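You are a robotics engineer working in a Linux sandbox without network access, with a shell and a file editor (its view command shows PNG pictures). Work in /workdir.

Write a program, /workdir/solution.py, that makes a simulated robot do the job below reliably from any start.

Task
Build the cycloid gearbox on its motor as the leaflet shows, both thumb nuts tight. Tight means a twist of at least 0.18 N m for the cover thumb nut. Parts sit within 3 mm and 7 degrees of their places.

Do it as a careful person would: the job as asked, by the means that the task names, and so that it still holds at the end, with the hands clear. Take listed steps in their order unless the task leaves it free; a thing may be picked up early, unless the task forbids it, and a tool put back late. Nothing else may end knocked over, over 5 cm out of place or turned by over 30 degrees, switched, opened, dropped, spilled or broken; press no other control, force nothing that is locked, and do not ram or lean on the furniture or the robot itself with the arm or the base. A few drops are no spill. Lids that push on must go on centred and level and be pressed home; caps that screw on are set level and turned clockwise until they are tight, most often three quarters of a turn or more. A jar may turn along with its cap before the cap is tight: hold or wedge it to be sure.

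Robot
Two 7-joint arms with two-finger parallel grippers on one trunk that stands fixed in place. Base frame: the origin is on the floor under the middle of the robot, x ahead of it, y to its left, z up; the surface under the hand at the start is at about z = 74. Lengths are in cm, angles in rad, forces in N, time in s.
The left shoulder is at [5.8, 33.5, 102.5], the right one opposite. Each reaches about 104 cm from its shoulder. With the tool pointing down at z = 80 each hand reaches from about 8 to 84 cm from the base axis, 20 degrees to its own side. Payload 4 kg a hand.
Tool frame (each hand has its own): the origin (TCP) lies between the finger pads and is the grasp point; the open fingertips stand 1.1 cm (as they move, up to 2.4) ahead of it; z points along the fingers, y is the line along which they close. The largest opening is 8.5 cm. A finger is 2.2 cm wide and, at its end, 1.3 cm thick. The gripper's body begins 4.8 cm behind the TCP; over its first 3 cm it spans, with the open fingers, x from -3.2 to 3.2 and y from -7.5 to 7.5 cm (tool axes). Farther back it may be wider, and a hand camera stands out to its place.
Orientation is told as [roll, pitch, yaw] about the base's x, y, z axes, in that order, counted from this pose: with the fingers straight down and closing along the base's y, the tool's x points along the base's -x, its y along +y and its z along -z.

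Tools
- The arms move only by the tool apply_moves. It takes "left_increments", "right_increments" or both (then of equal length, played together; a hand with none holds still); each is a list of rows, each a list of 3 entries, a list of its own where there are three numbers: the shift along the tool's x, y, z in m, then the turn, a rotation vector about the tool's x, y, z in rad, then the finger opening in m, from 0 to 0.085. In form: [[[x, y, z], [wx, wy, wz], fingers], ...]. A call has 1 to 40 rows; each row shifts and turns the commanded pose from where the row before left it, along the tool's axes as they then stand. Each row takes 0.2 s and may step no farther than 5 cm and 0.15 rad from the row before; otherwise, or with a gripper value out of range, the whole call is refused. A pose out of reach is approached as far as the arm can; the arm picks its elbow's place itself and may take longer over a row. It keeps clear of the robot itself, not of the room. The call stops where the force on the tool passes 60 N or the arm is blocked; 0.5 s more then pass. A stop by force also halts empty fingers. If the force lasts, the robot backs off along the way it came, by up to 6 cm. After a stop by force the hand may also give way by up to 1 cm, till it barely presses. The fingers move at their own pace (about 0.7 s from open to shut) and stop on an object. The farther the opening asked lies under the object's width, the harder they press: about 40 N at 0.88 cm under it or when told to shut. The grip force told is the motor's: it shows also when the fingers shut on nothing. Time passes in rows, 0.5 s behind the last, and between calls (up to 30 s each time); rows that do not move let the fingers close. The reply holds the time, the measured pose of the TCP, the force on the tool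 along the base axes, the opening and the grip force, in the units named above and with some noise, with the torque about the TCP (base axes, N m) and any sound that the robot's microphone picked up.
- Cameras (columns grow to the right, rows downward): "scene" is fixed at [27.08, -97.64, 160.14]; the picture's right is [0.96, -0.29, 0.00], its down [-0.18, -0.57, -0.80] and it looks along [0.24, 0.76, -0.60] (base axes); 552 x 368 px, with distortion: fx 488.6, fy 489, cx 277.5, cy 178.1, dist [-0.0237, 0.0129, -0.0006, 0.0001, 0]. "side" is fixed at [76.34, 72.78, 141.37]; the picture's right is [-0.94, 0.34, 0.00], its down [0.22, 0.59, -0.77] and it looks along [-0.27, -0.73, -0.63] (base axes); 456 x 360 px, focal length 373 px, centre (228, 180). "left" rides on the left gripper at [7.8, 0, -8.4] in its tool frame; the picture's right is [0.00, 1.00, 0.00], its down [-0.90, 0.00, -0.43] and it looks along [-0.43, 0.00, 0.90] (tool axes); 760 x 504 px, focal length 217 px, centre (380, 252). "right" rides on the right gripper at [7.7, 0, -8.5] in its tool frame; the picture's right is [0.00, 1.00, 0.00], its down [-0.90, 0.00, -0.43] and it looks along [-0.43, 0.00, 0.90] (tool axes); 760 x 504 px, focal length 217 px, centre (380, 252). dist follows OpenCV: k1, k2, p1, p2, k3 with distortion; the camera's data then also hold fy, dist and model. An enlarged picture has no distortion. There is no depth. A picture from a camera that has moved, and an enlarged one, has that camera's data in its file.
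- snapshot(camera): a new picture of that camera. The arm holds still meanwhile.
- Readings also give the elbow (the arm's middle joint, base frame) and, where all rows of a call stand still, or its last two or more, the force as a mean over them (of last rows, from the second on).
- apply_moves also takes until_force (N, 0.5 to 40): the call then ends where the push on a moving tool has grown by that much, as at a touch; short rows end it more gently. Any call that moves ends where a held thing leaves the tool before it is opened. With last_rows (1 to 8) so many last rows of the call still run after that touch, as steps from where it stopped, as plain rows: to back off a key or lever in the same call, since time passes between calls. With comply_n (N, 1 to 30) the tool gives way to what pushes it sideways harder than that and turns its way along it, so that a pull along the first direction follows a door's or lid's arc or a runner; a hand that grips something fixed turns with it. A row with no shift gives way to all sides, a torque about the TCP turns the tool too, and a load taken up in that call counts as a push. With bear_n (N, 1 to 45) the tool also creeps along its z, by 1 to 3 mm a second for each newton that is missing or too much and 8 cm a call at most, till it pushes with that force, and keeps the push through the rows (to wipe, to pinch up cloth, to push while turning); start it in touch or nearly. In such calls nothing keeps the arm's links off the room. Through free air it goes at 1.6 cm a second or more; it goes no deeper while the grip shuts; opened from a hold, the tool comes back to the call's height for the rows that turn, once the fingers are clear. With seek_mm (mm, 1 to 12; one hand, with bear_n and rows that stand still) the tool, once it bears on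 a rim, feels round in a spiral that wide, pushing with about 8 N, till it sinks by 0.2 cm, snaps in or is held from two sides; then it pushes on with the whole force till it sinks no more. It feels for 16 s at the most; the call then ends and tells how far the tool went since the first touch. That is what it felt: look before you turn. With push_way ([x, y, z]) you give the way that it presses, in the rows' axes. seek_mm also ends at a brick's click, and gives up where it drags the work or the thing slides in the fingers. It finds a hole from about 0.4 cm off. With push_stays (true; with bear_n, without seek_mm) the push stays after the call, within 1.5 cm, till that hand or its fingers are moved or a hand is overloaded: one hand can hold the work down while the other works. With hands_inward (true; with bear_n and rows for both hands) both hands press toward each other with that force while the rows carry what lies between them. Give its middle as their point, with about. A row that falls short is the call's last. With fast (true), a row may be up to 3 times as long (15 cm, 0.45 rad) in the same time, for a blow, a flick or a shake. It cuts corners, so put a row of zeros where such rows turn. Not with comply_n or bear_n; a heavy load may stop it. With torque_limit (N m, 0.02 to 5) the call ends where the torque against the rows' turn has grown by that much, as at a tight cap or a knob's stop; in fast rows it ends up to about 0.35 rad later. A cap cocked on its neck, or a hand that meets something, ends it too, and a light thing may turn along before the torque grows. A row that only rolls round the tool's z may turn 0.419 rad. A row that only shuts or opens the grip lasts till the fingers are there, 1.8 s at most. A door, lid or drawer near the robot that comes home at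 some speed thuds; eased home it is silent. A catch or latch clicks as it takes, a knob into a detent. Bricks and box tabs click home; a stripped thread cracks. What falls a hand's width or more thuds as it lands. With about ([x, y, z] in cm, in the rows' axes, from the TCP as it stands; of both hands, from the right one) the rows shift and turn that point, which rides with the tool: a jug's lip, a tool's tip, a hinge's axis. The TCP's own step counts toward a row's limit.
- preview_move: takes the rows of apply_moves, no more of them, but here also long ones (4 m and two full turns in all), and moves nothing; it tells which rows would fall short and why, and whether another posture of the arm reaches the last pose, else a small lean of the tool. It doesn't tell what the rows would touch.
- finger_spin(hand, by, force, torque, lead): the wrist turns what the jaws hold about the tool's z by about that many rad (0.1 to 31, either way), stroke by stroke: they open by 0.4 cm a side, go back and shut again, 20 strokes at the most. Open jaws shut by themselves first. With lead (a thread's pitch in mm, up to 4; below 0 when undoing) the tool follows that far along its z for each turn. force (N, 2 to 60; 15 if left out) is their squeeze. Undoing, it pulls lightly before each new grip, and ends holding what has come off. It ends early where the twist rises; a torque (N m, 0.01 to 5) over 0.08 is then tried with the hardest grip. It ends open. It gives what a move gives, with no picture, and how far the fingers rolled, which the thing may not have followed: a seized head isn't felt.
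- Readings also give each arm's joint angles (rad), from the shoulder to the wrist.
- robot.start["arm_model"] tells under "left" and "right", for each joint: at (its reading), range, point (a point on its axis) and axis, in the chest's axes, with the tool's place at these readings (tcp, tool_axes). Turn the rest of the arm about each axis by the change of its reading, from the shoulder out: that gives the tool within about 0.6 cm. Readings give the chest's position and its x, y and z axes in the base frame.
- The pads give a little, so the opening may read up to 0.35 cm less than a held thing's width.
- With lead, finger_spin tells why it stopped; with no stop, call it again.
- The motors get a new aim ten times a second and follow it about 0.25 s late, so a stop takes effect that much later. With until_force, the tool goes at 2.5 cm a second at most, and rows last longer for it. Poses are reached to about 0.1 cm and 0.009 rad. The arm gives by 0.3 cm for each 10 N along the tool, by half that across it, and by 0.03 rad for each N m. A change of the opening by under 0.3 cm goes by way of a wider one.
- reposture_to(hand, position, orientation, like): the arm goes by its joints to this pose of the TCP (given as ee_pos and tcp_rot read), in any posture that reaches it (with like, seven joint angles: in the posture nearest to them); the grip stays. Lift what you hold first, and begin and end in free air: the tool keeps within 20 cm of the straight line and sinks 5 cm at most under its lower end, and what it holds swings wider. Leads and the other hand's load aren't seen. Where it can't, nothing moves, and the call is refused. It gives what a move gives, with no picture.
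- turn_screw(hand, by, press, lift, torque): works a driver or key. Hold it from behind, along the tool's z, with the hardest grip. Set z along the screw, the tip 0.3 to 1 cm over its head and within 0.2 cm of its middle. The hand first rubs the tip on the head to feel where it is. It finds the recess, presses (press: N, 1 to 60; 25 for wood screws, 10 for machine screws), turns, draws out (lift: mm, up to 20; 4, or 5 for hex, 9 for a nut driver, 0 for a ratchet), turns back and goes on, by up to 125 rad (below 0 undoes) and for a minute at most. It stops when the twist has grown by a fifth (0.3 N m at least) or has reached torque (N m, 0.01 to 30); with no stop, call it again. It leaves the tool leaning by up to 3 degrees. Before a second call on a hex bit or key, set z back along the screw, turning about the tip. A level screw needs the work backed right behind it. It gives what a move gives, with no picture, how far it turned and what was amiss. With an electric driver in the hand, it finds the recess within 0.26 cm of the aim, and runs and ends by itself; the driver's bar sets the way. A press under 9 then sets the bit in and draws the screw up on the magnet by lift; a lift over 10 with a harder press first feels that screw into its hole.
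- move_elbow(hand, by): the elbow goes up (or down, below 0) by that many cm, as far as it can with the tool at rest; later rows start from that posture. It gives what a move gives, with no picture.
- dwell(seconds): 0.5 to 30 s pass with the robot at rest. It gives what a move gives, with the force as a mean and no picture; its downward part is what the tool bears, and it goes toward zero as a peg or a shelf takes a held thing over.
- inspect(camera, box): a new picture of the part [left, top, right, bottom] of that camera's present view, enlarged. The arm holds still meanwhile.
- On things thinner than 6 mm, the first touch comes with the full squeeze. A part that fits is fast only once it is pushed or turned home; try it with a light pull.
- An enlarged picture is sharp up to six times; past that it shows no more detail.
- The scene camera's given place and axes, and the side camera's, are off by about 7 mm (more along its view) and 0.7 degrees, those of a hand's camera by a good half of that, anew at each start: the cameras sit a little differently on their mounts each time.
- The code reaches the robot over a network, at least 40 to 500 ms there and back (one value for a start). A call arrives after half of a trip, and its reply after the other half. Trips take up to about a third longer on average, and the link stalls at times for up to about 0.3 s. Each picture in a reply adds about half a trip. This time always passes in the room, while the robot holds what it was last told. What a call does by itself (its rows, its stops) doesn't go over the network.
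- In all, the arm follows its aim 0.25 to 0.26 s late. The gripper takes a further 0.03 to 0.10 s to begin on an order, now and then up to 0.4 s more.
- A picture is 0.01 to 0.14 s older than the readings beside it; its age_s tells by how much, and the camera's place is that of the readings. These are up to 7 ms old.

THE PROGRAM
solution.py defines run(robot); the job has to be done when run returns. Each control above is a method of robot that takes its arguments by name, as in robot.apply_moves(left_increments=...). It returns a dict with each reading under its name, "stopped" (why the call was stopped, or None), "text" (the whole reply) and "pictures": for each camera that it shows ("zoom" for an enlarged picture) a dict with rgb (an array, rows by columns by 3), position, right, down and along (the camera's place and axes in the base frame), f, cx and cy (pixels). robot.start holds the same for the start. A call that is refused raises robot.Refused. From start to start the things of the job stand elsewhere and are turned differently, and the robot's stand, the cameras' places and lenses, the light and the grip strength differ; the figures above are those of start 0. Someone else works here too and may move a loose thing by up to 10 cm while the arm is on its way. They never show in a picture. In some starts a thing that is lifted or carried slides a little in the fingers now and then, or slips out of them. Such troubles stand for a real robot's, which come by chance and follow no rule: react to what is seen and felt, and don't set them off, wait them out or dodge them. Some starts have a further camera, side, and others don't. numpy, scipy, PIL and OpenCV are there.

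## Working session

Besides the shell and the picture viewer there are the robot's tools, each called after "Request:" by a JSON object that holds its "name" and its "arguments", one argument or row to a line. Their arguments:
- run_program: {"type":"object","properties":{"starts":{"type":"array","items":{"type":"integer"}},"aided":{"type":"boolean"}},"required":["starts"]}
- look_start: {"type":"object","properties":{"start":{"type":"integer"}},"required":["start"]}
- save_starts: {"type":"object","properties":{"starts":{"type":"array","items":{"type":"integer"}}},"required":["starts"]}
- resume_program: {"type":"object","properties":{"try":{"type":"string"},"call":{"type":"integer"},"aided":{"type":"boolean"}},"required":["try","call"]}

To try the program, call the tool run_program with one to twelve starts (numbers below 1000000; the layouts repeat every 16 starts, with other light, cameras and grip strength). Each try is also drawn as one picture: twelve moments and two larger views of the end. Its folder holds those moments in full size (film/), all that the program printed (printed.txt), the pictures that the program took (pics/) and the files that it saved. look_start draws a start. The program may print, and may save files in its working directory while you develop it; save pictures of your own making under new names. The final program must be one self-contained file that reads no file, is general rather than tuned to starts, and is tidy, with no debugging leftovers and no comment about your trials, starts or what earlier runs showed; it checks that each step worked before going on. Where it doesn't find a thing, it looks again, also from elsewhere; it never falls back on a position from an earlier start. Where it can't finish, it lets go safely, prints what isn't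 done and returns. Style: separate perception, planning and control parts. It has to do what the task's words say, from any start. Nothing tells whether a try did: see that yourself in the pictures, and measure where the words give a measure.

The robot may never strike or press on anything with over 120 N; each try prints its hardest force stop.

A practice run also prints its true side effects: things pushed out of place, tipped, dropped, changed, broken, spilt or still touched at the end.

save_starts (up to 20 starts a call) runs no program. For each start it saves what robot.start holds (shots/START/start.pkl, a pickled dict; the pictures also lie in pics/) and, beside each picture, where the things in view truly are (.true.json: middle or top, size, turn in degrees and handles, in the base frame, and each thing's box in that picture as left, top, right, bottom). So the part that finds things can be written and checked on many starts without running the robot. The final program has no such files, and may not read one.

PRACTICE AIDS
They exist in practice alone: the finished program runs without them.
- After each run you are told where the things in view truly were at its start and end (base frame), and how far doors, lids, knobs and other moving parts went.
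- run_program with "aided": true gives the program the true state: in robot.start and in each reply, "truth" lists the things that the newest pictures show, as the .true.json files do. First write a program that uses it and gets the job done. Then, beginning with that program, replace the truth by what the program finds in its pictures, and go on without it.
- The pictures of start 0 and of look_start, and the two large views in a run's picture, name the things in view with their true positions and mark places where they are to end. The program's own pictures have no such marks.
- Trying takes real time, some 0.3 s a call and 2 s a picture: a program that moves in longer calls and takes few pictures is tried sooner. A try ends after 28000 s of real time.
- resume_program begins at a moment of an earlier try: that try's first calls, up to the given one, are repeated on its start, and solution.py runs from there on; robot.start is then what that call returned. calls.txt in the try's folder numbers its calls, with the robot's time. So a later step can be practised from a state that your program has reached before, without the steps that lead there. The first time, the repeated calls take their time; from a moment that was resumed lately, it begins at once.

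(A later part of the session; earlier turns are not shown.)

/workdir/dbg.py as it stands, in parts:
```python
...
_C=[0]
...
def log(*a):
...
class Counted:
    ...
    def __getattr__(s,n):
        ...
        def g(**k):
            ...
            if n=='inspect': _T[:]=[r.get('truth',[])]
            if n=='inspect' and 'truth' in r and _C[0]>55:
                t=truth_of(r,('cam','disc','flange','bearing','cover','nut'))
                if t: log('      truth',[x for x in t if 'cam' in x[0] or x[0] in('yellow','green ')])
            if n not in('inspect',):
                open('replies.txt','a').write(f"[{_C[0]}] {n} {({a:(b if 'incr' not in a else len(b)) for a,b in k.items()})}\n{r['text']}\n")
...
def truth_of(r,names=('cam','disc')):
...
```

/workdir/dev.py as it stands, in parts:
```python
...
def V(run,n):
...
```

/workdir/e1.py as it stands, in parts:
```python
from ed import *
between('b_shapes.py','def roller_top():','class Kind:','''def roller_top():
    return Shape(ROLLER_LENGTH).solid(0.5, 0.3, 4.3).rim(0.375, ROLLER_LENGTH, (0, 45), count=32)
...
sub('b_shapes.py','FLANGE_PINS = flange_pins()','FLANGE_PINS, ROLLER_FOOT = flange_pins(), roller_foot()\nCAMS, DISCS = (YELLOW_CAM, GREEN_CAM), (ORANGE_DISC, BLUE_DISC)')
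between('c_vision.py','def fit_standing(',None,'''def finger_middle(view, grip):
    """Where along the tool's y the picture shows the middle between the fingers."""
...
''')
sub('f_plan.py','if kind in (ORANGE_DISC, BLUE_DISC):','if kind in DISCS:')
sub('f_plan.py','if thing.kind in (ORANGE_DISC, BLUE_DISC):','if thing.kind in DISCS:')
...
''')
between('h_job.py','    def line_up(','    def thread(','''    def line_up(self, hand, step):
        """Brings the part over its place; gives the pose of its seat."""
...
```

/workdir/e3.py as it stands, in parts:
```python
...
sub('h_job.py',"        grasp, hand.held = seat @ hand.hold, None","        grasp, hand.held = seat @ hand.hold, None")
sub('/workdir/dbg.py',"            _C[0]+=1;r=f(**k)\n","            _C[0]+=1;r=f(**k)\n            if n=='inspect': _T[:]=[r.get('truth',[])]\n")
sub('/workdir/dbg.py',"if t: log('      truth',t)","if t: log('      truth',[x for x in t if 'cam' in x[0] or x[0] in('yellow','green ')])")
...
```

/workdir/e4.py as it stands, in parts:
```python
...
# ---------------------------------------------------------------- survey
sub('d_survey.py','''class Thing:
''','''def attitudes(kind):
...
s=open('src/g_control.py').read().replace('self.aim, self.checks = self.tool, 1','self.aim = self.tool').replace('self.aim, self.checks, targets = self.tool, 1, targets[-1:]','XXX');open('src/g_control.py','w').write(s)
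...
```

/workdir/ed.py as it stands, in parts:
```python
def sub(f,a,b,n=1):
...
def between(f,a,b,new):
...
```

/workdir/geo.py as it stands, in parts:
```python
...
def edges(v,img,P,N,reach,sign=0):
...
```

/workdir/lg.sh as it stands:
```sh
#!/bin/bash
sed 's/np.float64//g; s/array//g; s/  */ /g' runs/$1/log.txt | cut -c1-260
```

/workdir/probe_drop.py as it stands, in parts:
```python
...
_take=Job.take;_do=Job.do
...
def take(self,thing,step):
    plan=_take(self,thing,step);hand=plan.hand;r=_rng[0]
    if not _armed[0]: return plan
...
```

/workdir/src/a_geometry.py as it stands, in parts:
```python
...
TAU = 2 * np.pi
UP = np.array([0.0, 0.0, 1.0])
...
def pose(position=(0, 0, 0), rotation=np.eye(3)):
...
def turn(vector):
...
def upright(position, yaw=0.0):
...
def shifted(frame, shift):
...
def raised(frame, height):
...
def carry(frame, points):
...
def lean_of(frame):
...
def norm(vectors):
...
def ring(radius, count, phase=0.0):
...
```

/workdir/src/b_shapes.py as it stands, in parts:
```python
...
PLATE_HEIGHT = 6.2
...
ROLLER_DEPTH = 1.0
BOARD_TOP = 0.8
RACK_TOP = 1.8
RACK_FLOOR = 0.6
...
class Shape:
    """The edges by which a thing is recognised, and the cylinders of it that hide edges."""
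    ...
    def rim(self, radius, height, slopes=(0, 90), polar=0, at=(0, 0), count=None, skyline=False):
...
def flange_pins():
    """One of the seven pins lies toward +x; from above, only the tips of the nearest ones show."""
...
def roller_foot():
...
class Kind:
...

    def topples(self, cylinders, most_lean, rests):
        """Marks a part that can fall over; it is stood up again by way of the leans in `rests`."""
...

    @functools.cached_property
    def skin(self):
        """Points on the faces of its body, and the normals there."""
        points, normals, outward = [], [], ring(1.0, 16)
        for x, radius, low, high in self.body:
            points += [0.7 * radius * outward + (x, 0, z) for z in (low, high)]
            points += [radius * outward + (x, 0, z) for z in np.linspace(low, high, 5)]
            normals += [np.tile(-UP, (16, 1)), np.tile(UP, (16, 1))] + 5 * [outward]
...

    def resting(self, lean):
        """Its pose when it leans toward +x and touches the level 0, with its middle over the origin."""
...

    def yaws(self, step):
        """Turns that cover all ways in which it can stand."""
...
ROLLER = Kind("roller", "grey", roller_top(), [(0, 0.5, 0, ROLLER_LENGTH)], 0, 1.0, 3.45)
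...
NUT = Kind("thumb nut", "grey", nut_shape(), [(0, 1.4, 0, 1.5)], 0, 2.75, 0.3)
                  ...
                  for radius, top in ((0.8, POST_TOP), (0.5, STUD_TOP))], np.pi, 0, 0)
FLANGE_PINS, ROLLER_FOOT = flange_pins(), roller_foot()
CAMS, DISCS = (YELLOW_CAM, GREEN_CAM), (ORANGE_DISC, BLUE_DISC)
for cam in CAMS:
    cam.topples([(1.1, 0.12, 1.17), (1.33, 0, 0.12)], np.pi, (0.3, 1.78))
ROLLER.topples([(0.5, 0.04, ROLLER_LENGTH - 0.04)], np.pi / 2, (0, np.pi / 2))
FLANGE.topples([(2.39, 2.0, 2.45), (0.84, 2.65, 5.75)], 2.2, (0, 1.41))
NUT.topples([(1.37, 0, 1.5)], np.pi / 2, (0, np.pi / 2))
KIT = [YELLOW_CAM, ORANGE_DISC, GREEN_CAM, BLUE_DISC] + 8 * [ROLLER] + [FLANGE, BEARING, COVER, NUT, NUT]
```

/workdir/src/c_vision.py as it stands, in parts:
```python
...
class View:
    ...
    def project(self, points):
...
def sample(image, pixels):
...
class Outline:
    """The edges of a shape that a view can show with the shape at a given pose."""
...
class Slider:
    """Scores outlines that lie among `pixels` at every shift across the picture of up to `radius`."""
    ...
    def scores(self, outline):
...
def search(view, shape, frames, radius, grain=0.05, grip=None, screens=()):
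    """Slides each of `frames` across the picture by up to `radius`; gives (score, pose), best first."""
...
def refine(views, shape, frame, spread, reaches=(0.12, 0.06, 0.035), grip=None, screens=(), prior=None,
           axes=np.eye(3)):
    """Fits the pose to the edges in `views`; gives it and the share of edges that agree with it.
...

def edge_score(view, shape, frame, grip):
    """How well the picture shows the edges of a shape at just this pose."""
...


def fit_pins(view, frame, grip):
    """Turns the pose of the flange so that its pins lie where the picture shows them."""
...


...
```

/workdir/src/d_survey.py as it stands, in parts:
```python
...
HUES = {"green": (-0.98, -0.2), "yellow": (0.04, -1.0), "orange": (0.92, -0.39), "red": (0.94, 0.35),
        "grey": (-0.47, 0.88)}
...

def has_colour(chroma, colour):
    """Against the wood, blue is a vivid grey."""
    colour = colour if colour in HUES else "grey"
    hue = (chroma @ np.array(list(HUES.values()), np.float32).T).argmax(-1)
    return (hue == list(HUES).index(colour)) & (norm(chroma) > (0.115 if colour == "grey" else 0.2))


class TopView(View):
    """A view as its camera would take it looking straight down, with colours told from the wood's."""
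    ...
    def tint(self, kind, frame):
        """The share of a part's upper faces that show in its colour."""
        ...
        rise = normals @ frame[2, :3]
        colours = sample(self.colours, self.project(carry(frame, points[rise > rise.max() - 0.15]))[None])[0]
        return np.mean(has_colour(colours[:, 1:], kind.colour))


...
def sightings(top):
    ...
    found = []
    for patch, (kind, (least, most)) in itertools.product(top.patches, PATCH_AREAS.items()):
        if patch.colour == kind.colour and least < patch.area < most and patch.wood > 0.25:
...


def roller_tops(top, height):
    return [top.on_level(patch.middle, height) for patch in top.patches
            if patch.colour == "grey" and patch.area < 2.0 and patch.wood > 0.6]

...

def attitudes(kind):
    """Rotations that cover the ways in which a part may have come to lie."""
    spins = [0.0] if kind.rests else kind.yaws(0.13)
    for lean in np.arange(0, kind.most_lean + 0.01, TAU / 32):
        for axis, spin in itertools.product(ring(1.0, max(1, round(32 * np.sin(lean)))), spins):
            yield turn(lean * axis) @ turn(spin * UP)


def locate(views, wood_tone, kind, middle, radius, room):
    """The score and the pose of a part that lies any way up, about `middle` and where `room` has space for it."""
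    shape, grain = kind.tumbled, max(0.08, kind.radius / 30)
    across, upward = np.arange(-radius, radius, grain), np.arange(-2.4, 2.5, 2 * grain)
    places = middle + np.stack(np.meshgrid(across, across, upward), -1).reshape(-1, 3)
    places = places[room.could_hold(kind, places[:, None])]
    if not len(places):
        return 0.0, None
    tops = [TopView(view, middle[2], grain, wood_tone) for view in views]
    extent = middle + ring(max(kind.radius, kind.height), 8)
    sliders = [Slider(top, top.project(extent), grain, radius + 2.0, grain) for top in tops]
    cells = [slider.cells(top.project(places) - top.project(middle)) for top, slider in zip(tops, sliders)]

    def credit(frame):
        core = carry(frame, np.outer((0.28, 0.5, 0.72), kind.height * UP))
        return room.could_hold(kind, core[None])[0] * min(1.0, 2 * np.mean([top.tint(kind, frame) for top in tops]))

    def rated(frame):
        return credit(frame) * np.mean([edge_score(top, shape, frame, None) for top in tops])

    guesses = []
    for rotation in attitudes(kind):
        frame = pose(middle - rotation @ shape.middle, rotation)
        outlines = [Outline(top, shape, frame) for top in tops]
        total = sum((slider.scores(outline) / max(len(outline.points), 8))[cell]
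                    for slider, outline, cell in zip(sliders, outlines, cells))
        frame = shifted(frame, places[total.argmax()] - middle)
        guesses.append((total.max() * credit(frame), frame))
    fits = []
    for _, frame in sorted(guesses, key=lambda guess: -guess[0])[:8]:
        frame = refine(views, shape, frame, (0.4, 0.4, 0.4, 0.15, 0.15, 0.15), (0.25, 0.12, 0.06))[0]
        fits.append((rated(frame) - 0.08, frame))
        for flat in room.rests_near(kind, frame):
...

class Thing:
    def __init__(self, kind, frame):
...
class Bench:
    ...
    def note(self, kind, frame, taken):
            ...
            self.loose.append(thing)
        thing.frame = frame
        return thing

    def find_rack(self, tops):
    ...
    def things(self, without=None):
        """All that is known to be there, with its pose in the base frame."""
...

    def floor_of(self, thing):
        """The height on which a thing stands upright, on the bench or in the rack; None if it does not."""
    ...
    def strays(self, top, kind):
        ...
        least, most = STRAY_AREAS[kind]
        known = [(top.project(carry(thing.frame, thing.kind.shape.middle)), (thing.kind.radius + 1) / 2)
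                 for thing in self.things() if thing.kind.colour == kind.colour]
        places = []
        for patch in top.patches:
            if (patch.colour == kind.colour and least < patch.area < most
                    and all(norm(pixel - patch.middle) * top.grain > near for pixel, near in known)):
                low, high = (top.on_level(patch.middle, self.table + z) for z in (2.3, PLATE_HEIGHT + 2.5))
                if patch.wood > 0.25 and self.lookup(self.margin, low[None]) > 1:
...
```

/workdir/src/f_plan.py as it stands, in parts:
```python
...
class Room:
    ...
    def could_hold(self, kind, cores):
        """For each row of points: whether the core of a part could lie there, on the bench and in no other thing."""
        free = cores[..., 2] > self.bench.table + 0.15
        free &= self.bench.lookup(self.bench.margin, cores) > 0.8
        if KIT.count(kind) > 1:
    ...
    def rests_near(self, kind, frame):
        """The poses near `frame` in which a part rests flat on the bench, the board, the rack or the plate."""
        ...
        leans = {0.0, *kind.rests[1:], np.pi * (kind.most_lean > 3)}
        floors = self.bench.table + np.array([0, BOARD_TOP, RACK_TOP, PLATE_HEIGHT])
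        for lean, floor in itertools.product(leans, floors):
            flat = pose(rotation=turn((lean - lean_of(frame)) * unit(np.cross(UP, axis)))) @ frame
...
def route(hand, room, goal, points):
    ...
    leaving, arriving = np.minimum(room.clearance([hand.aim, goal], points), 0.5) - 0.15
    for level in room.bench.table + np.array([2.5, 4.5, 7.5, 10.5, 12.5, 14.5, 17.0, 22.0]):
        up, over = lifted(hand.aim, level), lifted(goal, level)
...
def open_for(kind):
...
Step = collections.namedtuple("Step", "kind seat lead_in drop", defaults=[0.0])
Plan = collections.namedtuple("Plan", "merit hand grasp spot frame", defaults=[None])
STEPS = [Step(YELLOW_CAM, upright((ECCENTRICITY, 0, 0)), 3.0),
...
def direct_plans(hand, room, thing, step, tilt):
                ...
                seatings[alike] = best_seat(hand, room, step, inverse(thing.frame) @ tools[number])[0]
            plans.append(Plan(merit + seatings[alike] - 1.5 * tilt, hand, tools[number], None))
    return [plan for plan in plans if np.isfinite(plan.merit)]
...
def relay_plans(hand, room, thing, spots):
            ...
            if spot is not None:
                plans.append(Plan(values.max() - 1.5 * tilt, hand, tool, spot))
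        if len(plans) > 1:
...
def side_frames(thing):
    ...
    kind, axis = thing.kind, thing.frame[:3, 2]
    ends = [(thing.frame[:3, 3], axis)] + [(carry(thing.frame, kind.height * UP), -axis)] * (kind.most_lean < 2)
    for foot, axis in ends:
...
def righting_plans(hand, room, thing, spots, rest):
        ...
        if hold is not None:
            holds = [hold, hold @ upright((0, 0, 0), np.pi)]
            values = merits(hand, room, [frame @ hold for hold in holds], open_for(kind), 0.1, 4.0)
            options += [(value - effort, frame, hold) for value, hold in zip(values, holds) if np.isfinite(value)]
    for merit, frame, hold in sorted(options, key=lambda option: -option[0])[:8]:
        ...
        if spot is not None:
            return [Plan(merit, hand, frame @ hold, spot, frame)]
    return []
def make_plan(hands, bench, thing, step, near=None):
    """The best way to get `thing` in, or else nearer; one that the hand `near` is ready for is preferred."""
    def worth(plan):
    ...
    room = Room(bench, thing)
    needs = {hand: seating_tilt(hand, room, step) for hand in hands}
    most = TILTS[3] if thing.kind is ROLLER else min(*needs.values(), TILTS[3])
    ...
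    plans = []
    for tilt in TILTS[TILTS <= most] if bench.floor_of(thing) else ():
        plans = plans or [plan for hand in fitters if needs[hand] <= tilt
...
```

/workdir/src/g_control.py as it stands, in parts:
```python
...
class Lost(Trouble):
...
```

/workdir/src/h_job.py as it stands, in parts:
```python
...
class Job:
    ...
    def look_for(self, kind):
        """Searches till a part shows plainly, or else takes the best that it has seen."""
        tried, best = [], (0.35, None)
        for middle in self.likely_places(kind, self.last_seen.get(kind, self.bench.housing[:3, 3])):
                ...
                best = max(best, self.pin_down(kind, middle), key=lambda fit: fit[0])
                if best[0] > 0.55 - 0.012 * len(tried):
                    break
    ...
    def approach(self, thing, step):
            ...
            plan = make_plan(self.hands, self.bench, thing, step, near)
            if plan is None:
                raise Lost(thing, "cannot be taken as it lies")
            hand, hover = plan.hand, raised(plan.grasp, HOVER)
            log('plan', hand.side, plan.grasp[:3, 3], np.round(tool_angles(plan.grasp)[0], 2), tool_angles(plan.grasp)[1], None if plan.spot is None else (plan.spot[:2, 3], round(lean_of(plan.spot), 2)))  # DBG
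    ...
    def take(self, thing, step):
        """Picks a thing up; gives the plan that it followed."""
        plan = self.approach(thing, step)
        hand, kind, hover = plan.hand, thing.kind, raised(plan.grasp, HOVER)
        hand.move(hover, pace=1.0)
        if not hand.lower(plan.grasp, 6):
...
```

```bash
cd /workdir; cat > an6.py <<'E'
import sys,re,glob,numpy as np
rows=[]
num=lambda s:np.array(s.split(),float)
for r in sys.argv[1:]:
  for f in sorted(glob.glob(f'runs/{r}*/log.txt')):
    y=g=None;taps=[];before=None;step=0;mv=[]
    for l in open(f):
        if '== step' in l: step=int(l.split()[3]);taps=[];before=(y,g)
        if '] hold' in l: taps=[];before=(y,g)
        if '  tap' in l and 4<=step<12:
            b=re.findall(r'\[([^\]]*)\]',l)[1:];taps.append([num(x) for x in b])
        if 'truth' in l:
            d=dict((n,float(a)+90) for n,z,a in re.findall(r"\('(\w+) ?', \[[\d.-]+, [\d.-]+, ([\d.]+)\], ([\d.-]+)",l) if (n,z) in(('yellow','80.8'),('green','82.1')))
            y=d.get('yellow',y);g=d.get('green',g)
        m=re.search(r'fitted \d+ roller \S+ \[(.*?)\]',l)
        if m and taps:
            p=num(m[1]);a=np.round(np.arctan2(p[1],p[0])/(np.pi/4))*np.pi/4;o=np.array([np.cos(a-np.pi/2),np.sin(a-np.pi/2)]);t=np.array([-o[1],o[0]])
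            rows.append((f.split('/')[1][1:3]+'_'+f.split('/')[1][9:],step,round(np.degrees(a)),len(taps),min(x[1][:2]@o for x in taps),taps[-1][1][:2]@t,taps[-1][2][:2]@o,(p[:2]@[np.cos(a),np.sin(a)])-3.3,y-before[0],g-before[1]));taps=[]
for x in rows:
    if x[1]==4 or abs(x[-1])>=2 or abs(x[-2])>=2: print('%s s%d a%d n%d rad %.2f tan %.2f F %.1f seen %.2f dy %+d dg %+d'%x)
A=np.array([x[3:] for x in rows]);print(len(A),'taps',np.bincount(A[:,0].astype(int)),'rad',A[:,1].mean().round(3),A[:,1].std().round(3))
for lo,hi in((-1,-.05),(-.05,0),(0,.04),(.04,.08),(.08,1)):
    k=(A[:,1]>=lo)&(A[:,1]<hi);print(lo,hi,k.sum(),'mean|dg|',np.abs(A[k,-1]).mean().round(2),'taps',A[k,0].mean().round(1))
E
python3 an6.py 028 029; ./lg.sh 029_start7 | sed -n '/== step 3/,/== step 5/p' | grep -E "fitted|tap|hold|theld" | cut -c1-150
```

```text
28_12 s4 a90 n1 rad 0.02 tan 0.06 F 0.5 seen -0.02 dy +0 dg +3
28_12 s10 a-45 n1 rad 0.06 tan -0.03 F -0.5 seen 0.00 dy +0 dg -2
28_4 s4 a90 n1 rad 0.03 tan 0.06 F 0.3 seen -0.01 dy +0 dg +0
28_5 s4 a90 n1 rad -0.01 tan 0.01 F -1.0 seen -0.02 dy +0 dg +6
28_9 s4 a90 n1 rad 0.04 tan 0.04 F 0.0 seen -0.04 dy +0 dg +4
28_9 s5 a135 n3 rad 0.01 tan -0.04 F 0.1 seen -0.03 dy +0 dg +2
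28_9 s10 a-45 n1 rad 0.07 tan -0.04 F -0.2 seen 0.05 dy +0 dg -2
29_10 s4 a135 n1 rad 0.01 tan 0.04 F -0.4 seen -0.05 dy +0 dg +1
29_10 s10 a-90 n1 rad 0.07 tan 0.02 F -0.4 seen 0.06 dy +0 dg +2
29_14 s4 a90 n1 rad 0.07 tan 0.03 F -0.1 seen 0.01 dy +0 dg +3
29_14 s11 a-90 n2 rad -0.02 tan 0.06 F 0.1 seen 0.08 dy +0 dg +2
29_3 s4 a135 n3 rad -0.02 tan 0.05 F -1.0 seen 0.00 dy +0 dg +0
29_7 s4 a90 n1 rad 0.03 tan 0.04 F 0.3 seen -0.09 dy +0 dg +6
62 taps [ 0 52  4  5  1] rad 0.027 0.035
-1 -0.05 1 mean|dg| 0.0 taps 2.0
-0.05 0 16 mean|dg| 0.94 taps 1.6
0 0.04 20 mean|dg| 1.0 taps 1.1
0.04 0.08 23 mean|dg| 0.83 taps 1.1
0.08 1 2 mean|dg| 0.5 taps 2.0
[269] hold 62 0.78 [ 0.021 0.11 0. 0. 0. -0.012] 5.69 abs [ 0.029 -0.006 2.197]
[269] theld [-0.1 -0.16 -0.04] tilt 0 0.3
[271] tap [-0.022 0.022] [-0.11 -0.011 1.03 ] True [0.3 0. 1.3] [-0.004 -0. -0.005]
[272] tap [-0.022 0.022] [-0.09 0.009 1.03 ] True [-1.3 -0.2 0. ] [-0.004 -0. -0.005]
[273] tap [-0.012 0.032] [-0.04 -0.031 1.01 ] True [-0.1 -0.3 -0.1] [-0.004 -0. -0.005]
[274] tap [-0.012 0.042] [-0.06 -0.051 0.07 ] True [-0.2 -0.6 0. ] [-0.004 -0. -0.005]
[278] fitted 63 blue disc 0.84 [-0.176 -0.065 1.35 ] -0.3
[279] fitted 64 green cam 0.68 [-0.209 -0.022 1.2 ] 2.6
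[335] hold 75 0.69 [ 0.029 0.113 -0. 0. 0.01 -0. ] 1.0 abs [0.042 0.06 5.807]
[335] theld [-0.1 -0.04 -0.07] tilt 0 0.4
[339] tap [0.04 0. ] [ 0.029 0.039 -0. ] True [0.3 0.2 0.1] [ 0.001 0.007 -0.001]
[342] fitted 76 roller 0.79 [-0. 3.207 -1. ] 112.5
```

```bash
cd /workdir; cp -r src src_029; cat > e7.py <<'E'
from ed import *
sub('b_shapes.py','FLANGE_PINS, ROLLER_FOOT = flange_pins(), roller_foot()','FLANGE_PINS, ROLLER_FOOT, NUT_HUB = flange_pins(), roller_foot(), Shape(1.5).rim(0.8, 1.5)')
sub('b_shapes.py','(1.33, 0, 0.12)], np.pi, (0.3, 1.78))','(1.33, 0, 0.12)], 2.0, (0.3, 1.78))')
sub('b_shapes.py','NUT.topples([(1.37, 0, 1.5)], np.pi / 2, (0, np.pi / 2))','NUT.topples([(1.37, 0.3, 1.5), (0.8, 0, 0.3)], np.pi, (0, np.pi / 2))')
between('c_vision.py','def edge_score(','def fit_pins','''def edge_strengths(view, shape, frame, grip=None):
    """How well the picture shows each point on the edges of a shape at just this pose."""
    outline = Outline(view, shape, frame, grip)
    if len(outline.points) < 8:
        return np.zeros(8)
    across, along = (norm(np.subtract(*sample(view.tones, [outline.pixels + step, outline.pixels - step])))
                     for step in (1.5 * outline.normals, 1.5 * outline.normals[:, ::-1] * [1, -1]))
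    strength = across - 0.5 * along
    return strength / (np.abs(strength) + 0.1)


def edge_score(view, shape, frame, grip):
    return float(edge_strengths(view, shape, frame, grip).mean())


''')
sub('d_survey.py','''def has_colour(chroma, colour):
    """Against the wood, blue is a vivid grey."""
    colour = colour if colour in HUES else "grey"
    hue = (chroma @ np.array(list(HUES.values()), np.float32).T).argmax(-1)
    return (hue == list(HUES).index(colour)) & (norm(chroma) > (0.115 if colour == "grey" else 0.2))
''','''def has_hue(chroma, colour):
    """Against the wood, blue is a vivid grey."""
    colour = colour if colour in HUES else "grey"
    hue = (chroma @ np.array(list(HUES.values()), np.float32).T).argmax(-1)
    return (hue == list(HUES).index(colour)) & (norm(chroma) > (0.115 if colour == "grey" else 0.2))
''')
sub('d_survey.py','''    @functools.cached_property
    def patches(self):
        """Each patch that is not wood: colour, area, middle pixel, and the share of wood around it."""
        patches, chroma = [], self.colours[..., 1:]
        for colour in HUES:
            mask = self.valid & has_colour(chroma, colour)
''','''    def patches(self, without=()):
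        """Each patch that is not wood, nor one of the things in `without`."""
        patches, chroma, covered = [], self.colours[..., 1:], np.zeros(self.valid.shape, np.uint8)
        for thing in without:
            pixels = self.project(carry(thing.frame, thing.kind.skin[0]))
            cv2.fillConvexPoly(covered, cv2.convexHull(np.round(pixels).astype(np.int32)), 1)
        free = self.valid & (cv2.dilate(covered, np.ones((9, 9))) == 0)
        for colour in HUES:
            mask = free & has_hue(chroma, colour)
''')
sub('d_survey.py','''        colours = sample(self.colours, self.project(carry(frame, points[rise > rise.max() - 0.15]))[None])[0]
        return np.mean(has_colour(colours[:, 1:], kind.colour))
''','''        chroma = sample(self.colours, self.project(carry(frame, points[rise > rise.max() - 0.15]))[None])[0, :, 1:]
        least, most = {"grey": (0, 0.55), "blue": (0.38, np.inf)}.get(kind.colour, (0, np.inf))
        return np.mean(has_hue(chroma, kind.colour) & (least < norm(chroma)) & (norm(chroma) < most))
''')
sub('d_survey.py','itertools.product(top.patches, ','itertools.product(top.patches(), ')
sub('d_survey.py','for patch in top.patches\n','for patch in top.patches()\n')
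between('d_survey.py','''        known = [(top.project(carry(thing''','''                low, high = (top.on''','''        places = []
        for patch in top.patches([thing for thing in self.things() if thing.kind.colour == kind.colour]):
            if patch.colour == kind.colour and least < patch.area < most:
''')
between('d_survey.py','def attitudes(','class Thing','''def attitudes(kind):
    """Shapes by which a part is told, each with rotations that cover the ways in which it may have come to lie."""
    spins = [0.0] if kind.rests else kind.yaws(0.13)
    rotations = [turn(lean * axis) @ turn(spin * UP) for lean in np.arange(0, kind.most_lean + 0.01, TAU / 32)
                 for axis in ring(1.0, max(1, round(32 * np.sin(lean)))) for spin in spins]
    return [(kind.tumbled, rotations)] + [(kind.shape, [np.eye(3)])] * (kind is ROLLER)


def guess_poses(tops, kind, middle, places):
    """For each attitude of a part, the score and the pose at the best of `places` for its middle."""
    extent, radius = middle + ring(max(kind.radius, kind.height), 8), np.abs(places - middle).max() + 2.0
    sliders = [Slider(top, top.project(extent), top.grain, radius, top.grain) for top in tops]
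    for shape, rotations in attitudes(kind):
        rise = shape.middle - kind.tumbled.middle
        cells = [slider.cells(top.project(places + rise) - top.project(middle + rise))
                 for top, slider in zip(tops, sliders)]
        for rotation in rotations:
            frame = pose(middle - rotation @ kind.tumbled.middle, rotation)
            outlines = [Outline(top, shape, frame) for top in tops]
            total = sum((slider.scores(outline) / max(len(outline.points), 8))[cell]
                        for slider, outline, cell in zip(sliders, outlines, cells))
            yield total.max(), shape, shifted(frame, places[total.argmax()] - middle)


def locate(views, wood_tone, kind, middle, radius, room):
    """The score and the pose of a part that lies any way up, about `middle` and where `room` has space for it.

    A pose in which it rests flat is preferred, and one that accounts for more edges."""
    def credit(frame):
        core = carry(frame, np.outer((0.5 if lean_of(frame) < 0.01 else 0.1, 0.5, 0.9), kind.height * UP))
        return room.could_hold(kind, core[None])[0] * min(1.0, 2 * np.mean([top.tint(kind, frame) for top in tops]))

    def rated(shape, frame, handicap):
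        strengths = np.concatenate([edge_strengths(top, shape, frame) for top in tops])
        score = credit(frame) * strengths.mean()
        return (score - handicap) * len(strengths) ** 0.25, score, frame

    grain = max(0.08, kind.radius / 30)
    across, upward = np.arange(-radius, radius, grain), np.arange(-2.4, 2.5, 2 * grain)
    places = middle + np.stack(np.meshgrid(across, across, upward), -1).reshape(-1, 3)
    places = places[room.could_hold(kind, places[:, None])]
    tops, fits = [TopView(view, middle[2], grain, wood_tone) for view in views], [(0.0, 0.0, None)]
    guesses = guess_poses(tops, kind, middle, places) if len(places) else []
    for _, shape, frame in sorted(guesses, key=lambda guess: -guess[0] * credit(guess[2]))[:10]:
        swing = 0.15 * (shape is kind.tumbled)
        frame = refine(views, shape, frame, (0.4, 0.4, 0.4, swing, swing, swing), (0.25, 0.12, 0.06))[0]
        fits.append(rated(shape, frame, 0.08))
        fits += [rated(shape, refine(views, shape, flat, (0.3, 0.3, 0, 0, 0, 0.1), (0.12, 0.06))[0], 0.0)
                 for flat in room.rests_near(kind, frame)]
    return max(fits, key=lambda fit: fit[0])[1:]


''')
sub('d_survey.py','''    def floor_of(self, thing):''','''    def neighbour_of(self, thing):
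        """The loose thing that crowds `thing` most, if any does."""
        def gap(other):
            return norm(carry(other.frame, other.kind.skin[0]) - carry(thing.frame, thing.kind.tumbled.middle)).min()

        return min((other for other in self.loose if other is not thing and gap(other) < 5.0), key=gap, default=None)

    def floor_of(self, thing):''')
sub('f_plan.py','''        floors = self.bench.table + np.array([0, BOARD_TOP, RACK_TOP, PLATE_HEIGHT])
''','''        holes = [RACK_FLOOR, PLATE_HEIGHT - ROLLER_DEPTH] * (kind is ROLLER and lean_of(frame) < 0.01)
        floors = self.bench.table + np.array([0, BOARD_TOP, RACK_TOP, PLATE_HEIGHT, *holes])
''')
sub('f_plan.py','cores) > 0.8','cores) > 1.2')
sub('f_plan.py','np.array([2.5, 4.5, 7.5, 10.5, 12.5, 14.5, 17.0, 22.0])','np.r_[2.5, 4.5, 7.0, np.arange(9.1, 15.2), 17.0, 22.0]')
sub('f_plan.py','"merit hand grasp spot frame", defaults=[None])','"merit hand thing grasp spot frame", defaults=[None, None])')
sub('f_plan.py','- 1.5 * tilt, hand, tools[number], None))','- 1.5 * tilt, hand, thing, tools[number]))')
sub('f_plan.py','- 1.5 * tilt, hand, tool, spot))','- 1.5 * tilt, hand, thing, tool, spot))')
sub('f_plan.py','Plan(merit, hand, frame @ hold, spot, frame)','Plan(merit, hand, thing, frame @ hold, spot, frame)')
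sub('f_plan.py','* (kind.most_lean < 2)','* (kind is ROLLER)')
sub('f_plan.py','''            holds = [hold, hold @ upright((0, 0, 0), np.pi)]
            values = merits(hand, room, [frame @ hold for hold in holds], open_for(kind), 0.1, 4.0)
''','''            slides = (0.0, -1.2, 1.2) if kind is ROLLER and rest > 1 else (0.0,)
            holds = [raised(hold, slide) @ upright((0, 0, 0), flip) for slide in slides for flip in (0, np.pi)]
            values = merits(hand, room, [frame @ hold for hold in holds], open_for(kind), 0.1, 4.0)
''')
sub('f_plan.py','''    """The best way to get `thing` in, or else nearer; one that the hand `near` is ready for is preferred."""''','''    """The best way to get `thing` in, or else nearer; without a step, to move it to a free spot.

    A way that the hand `near` is ready for is preferred."""''')
sub('f_plan.py','needs = {hand: seating_tilt(hand, room, step) for hand in hands}','needs = {hand: seating_tilt(hand, room, step) if step else 0.0 for hand in hands}')
sub('f_plan.py','if bench.floor_of(thing) else ():','if step and bench.floor_of(thing) else ():')
sub('h_job.py','''        thing.frame = frame

    def pin_down''','''        hub_up = kind is NUT and edge_score(view, NUT_HUB, frame, hand.opening) > 0.2
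        thing.frame = frame @ kind.resting(np.pi) if hub_up else frame

    def pin_down''')
sub('h_job.py','''            if plan is None:
                raise Lost(thing, "cannot be taken as it lies")
''','''            if plan is None and step and self.bench.neighbour_of(thing):
                return self.approach(self.bench.neighbour_of(thing), None)
            if plan is None:
                raise Lost(thing, "cannot be taken as it lies")
''')
sub('h_job.py','''        """Picks a thing up; gives the plan that it followed."""
        plan = self.approach(thing, step)
        hand, kind, hover = plan.hand, thing.kind, raised(plan.grasp, HOVER)
''','''        """Picks a thing up, or what is in the way of that; gives the plan that it followed."""
        plan = self.approach(thing, step)
        hand, thing, kind, hover = plan.hand, plan.thing, plan.thing.kind, raised(plan.grasp, HOVER)
''')
sub('h_job.py','''        tried, best = [], (0.35, None)''','''        tried, best = [], (0.42, None)''')
sub('h_job.py','if best[0] > 0.55 - 0.012 * len(tried):','if best[0] > 0.56:')
sub('/workdir/probe_drop.py','plan=_take(self,thing,step);hand=plan.hand;','plan=_take(self,thing,step);thing=plan.thing;hand=plan.hand;')
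between('/workdir/dbg.py',"            if n=='inspect' and 'truth' in r and","            if n not in('inspect',):","""            if 'truth' in r and _C[0]>55:
                t=[x for x in truth_of(r,('cam','disc'))]
                if t and t!=_L[0]: _L[0]=t;log('      truth',n,t)
""")
sub('/workdir/dbg.py','_T=[[]]','_T=[[]];_L=[None]')
E
python3 e7.py; ./mk.sh; python3 - <<'E'
from dev import *
import re
for f in sorted(glob.glob('runs/02[89]*/log.txt')):
  out=[];r=f.split('/')[1]
  for l in open(f):
    m=re.search(r'examine (\d+) thumb nut (\d\.\d\d) \[(.*?)\] (\S+)',l)
    if m:
        v=V(r,int(m[1]));out.append(f"{m[1]}:{edge_score(v,NUT_HUB,upright(np.array(m[3].split(),float)),v.d['opening']):.2f}")
  print(r,*out)
E
(python3 t34.py 029_start10 65 73 76 103 110 113 122 135 138 157 174 206 222 238; python3 t34.py 029_start2 37; python3 t34.py 029_start14 60 66 102 108; python3 t34.py 029_start7 45 49 119 ) > /tmp/p1.txt 2>&1 & python3 t34.py 029_start3 49 55 66 76 84 94 118 143 150 156 168 201 209 216 184 > /tmp/p2.txt 2>&1; wait; cat /tmp/p1.txt /tmp/p2.txt | sed 's/029_start//; s/[][(),]//g; s/  */ /g'
```

```text
028_start12 80:0.03 81:0.09 83:0.05 84:0.04
028_start4 93:0.02 94:0.03 96:0.04 97:0.04
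028_start5
028_start9 76:0.05 77:0.05 79:0.04
029_start10
029_start14
029_start2
029_start3 207:0.02 212:0.04 214:0.04 219:0.49 221:0.47 223:0.42 225:0.46
029_start7 175:0.06 180:0.10 182:0.05 187:0.04 188:0.09
Traceback most recent call last:
 File "/workdir/t34.py" line 22 in <module>
 for n in intx for x in sys.argv2: or sortedintf-7:-4 for f in glob.globf'runs/{r}/loc*.pkl': relocatern
 ~~~~~~~~^^^^^
 File "/workdir/t34.py" line 14 in relocate
 t0=time.time;scf=locateviewsd'wood'kindd'middle'd'radius'Roomb
 ~~~~~~^^^^^^^^^^^^^^^^^^^^^^^^^^^^^^^^^^^^^^^^^^^^^^^^^^^^^^
 File "<string>" line 855 in locate
 File "<string>" line 1133 in rests_near
TypeError: can't multiply sequence by non-int of type 'numpy.bool'
2 37 green cam was 0.83 now 0.76 61.98 2.25 81.32 32 62.0 2.3 81.4 34 4s
Traceback most recent call last:
 File "/workdir/t34.py" line 22 in <module>
 for n in intx for x in sys.argv2: or sortedintf-7:-4 for f in glob.globf'runs/{r}/loc*.pkl': relocatern
 ~~~~~~~~^^^^^
 File "/workdir/t34.py" line 14 in relocate
 t0=time.time;scf=locateviewsd'wood'kindd'middle'd'radius'Roomb
 ~~~~~~^^^^^^^^^^^^^^^^^^^^^^^^^^^^^^^^^^^^^^^^^^^^^^^^^^^^^^
 File "<string>" line 855 in locate
 File "<string>" line 1133 in rests_near
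TypeError: can't multiply sequence by non-int of type 'numpy.bool'
7 45 green cam was 0.71 now 0.71 81.94 -25.63 75.11 102 81.9 -25.6 75.2 103 4s
7 49 green cam was 0.71 now 0.71 60.1 -0.13 75.11 102 60.0 -0.1 75.2 103 4s
Traceback most recent call last:
 File "/workdir/t34.py" line 22 in <module>
 for n in intx for x in sys.argv2: or sortedintf-7:-4 for f in glob.globf'runs/{r}/loc*.pkl': relocatern
 ~~~~~~~~^^^^^
 File "/workdir/t34.py" line 14 in relocate
 t0=time.time;scf=locateviewsd'wood'kindd'middle'd'radius'Roomb
 ~~~~~~^^^^^^^^^^^^^^^^^^^^^^^^^^^^^^^^^^^^^^^^^^^^^^^^^^^^^^
 File "<string>" line 855 in locate
 File "<string>" line 1133 in rests_near
TypeError: can't multiply sequence by non-int of type 'numpy.bool'
Traceback most recent call last:
 File "/workdir/t34.py" line 22 in <module>
 for n in intx for x in sys.argv2: or sortedintf-7:-4 for f in glob.globf'runs/{r}/loc*.pkl': relocatern
 ~~~~~~~~^^^^^
 File "/workdir/t34.py" line 14 in relocate
 t0=time.time;scf=locateviewsd'wood'kindd'middle'd'radius'Roomb
 ~~~~~~^^^^^^^^^^^^^^^^^^^^^^^^^^^^^^^^^^^^^^^^^^^^^^^^^^^^^^
 File "<string>" line 855 in locate
 File "<string>" line 1133 in rests_near
TypeError: can't multiply sequence by non-int of type 'numpy.bool'
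```

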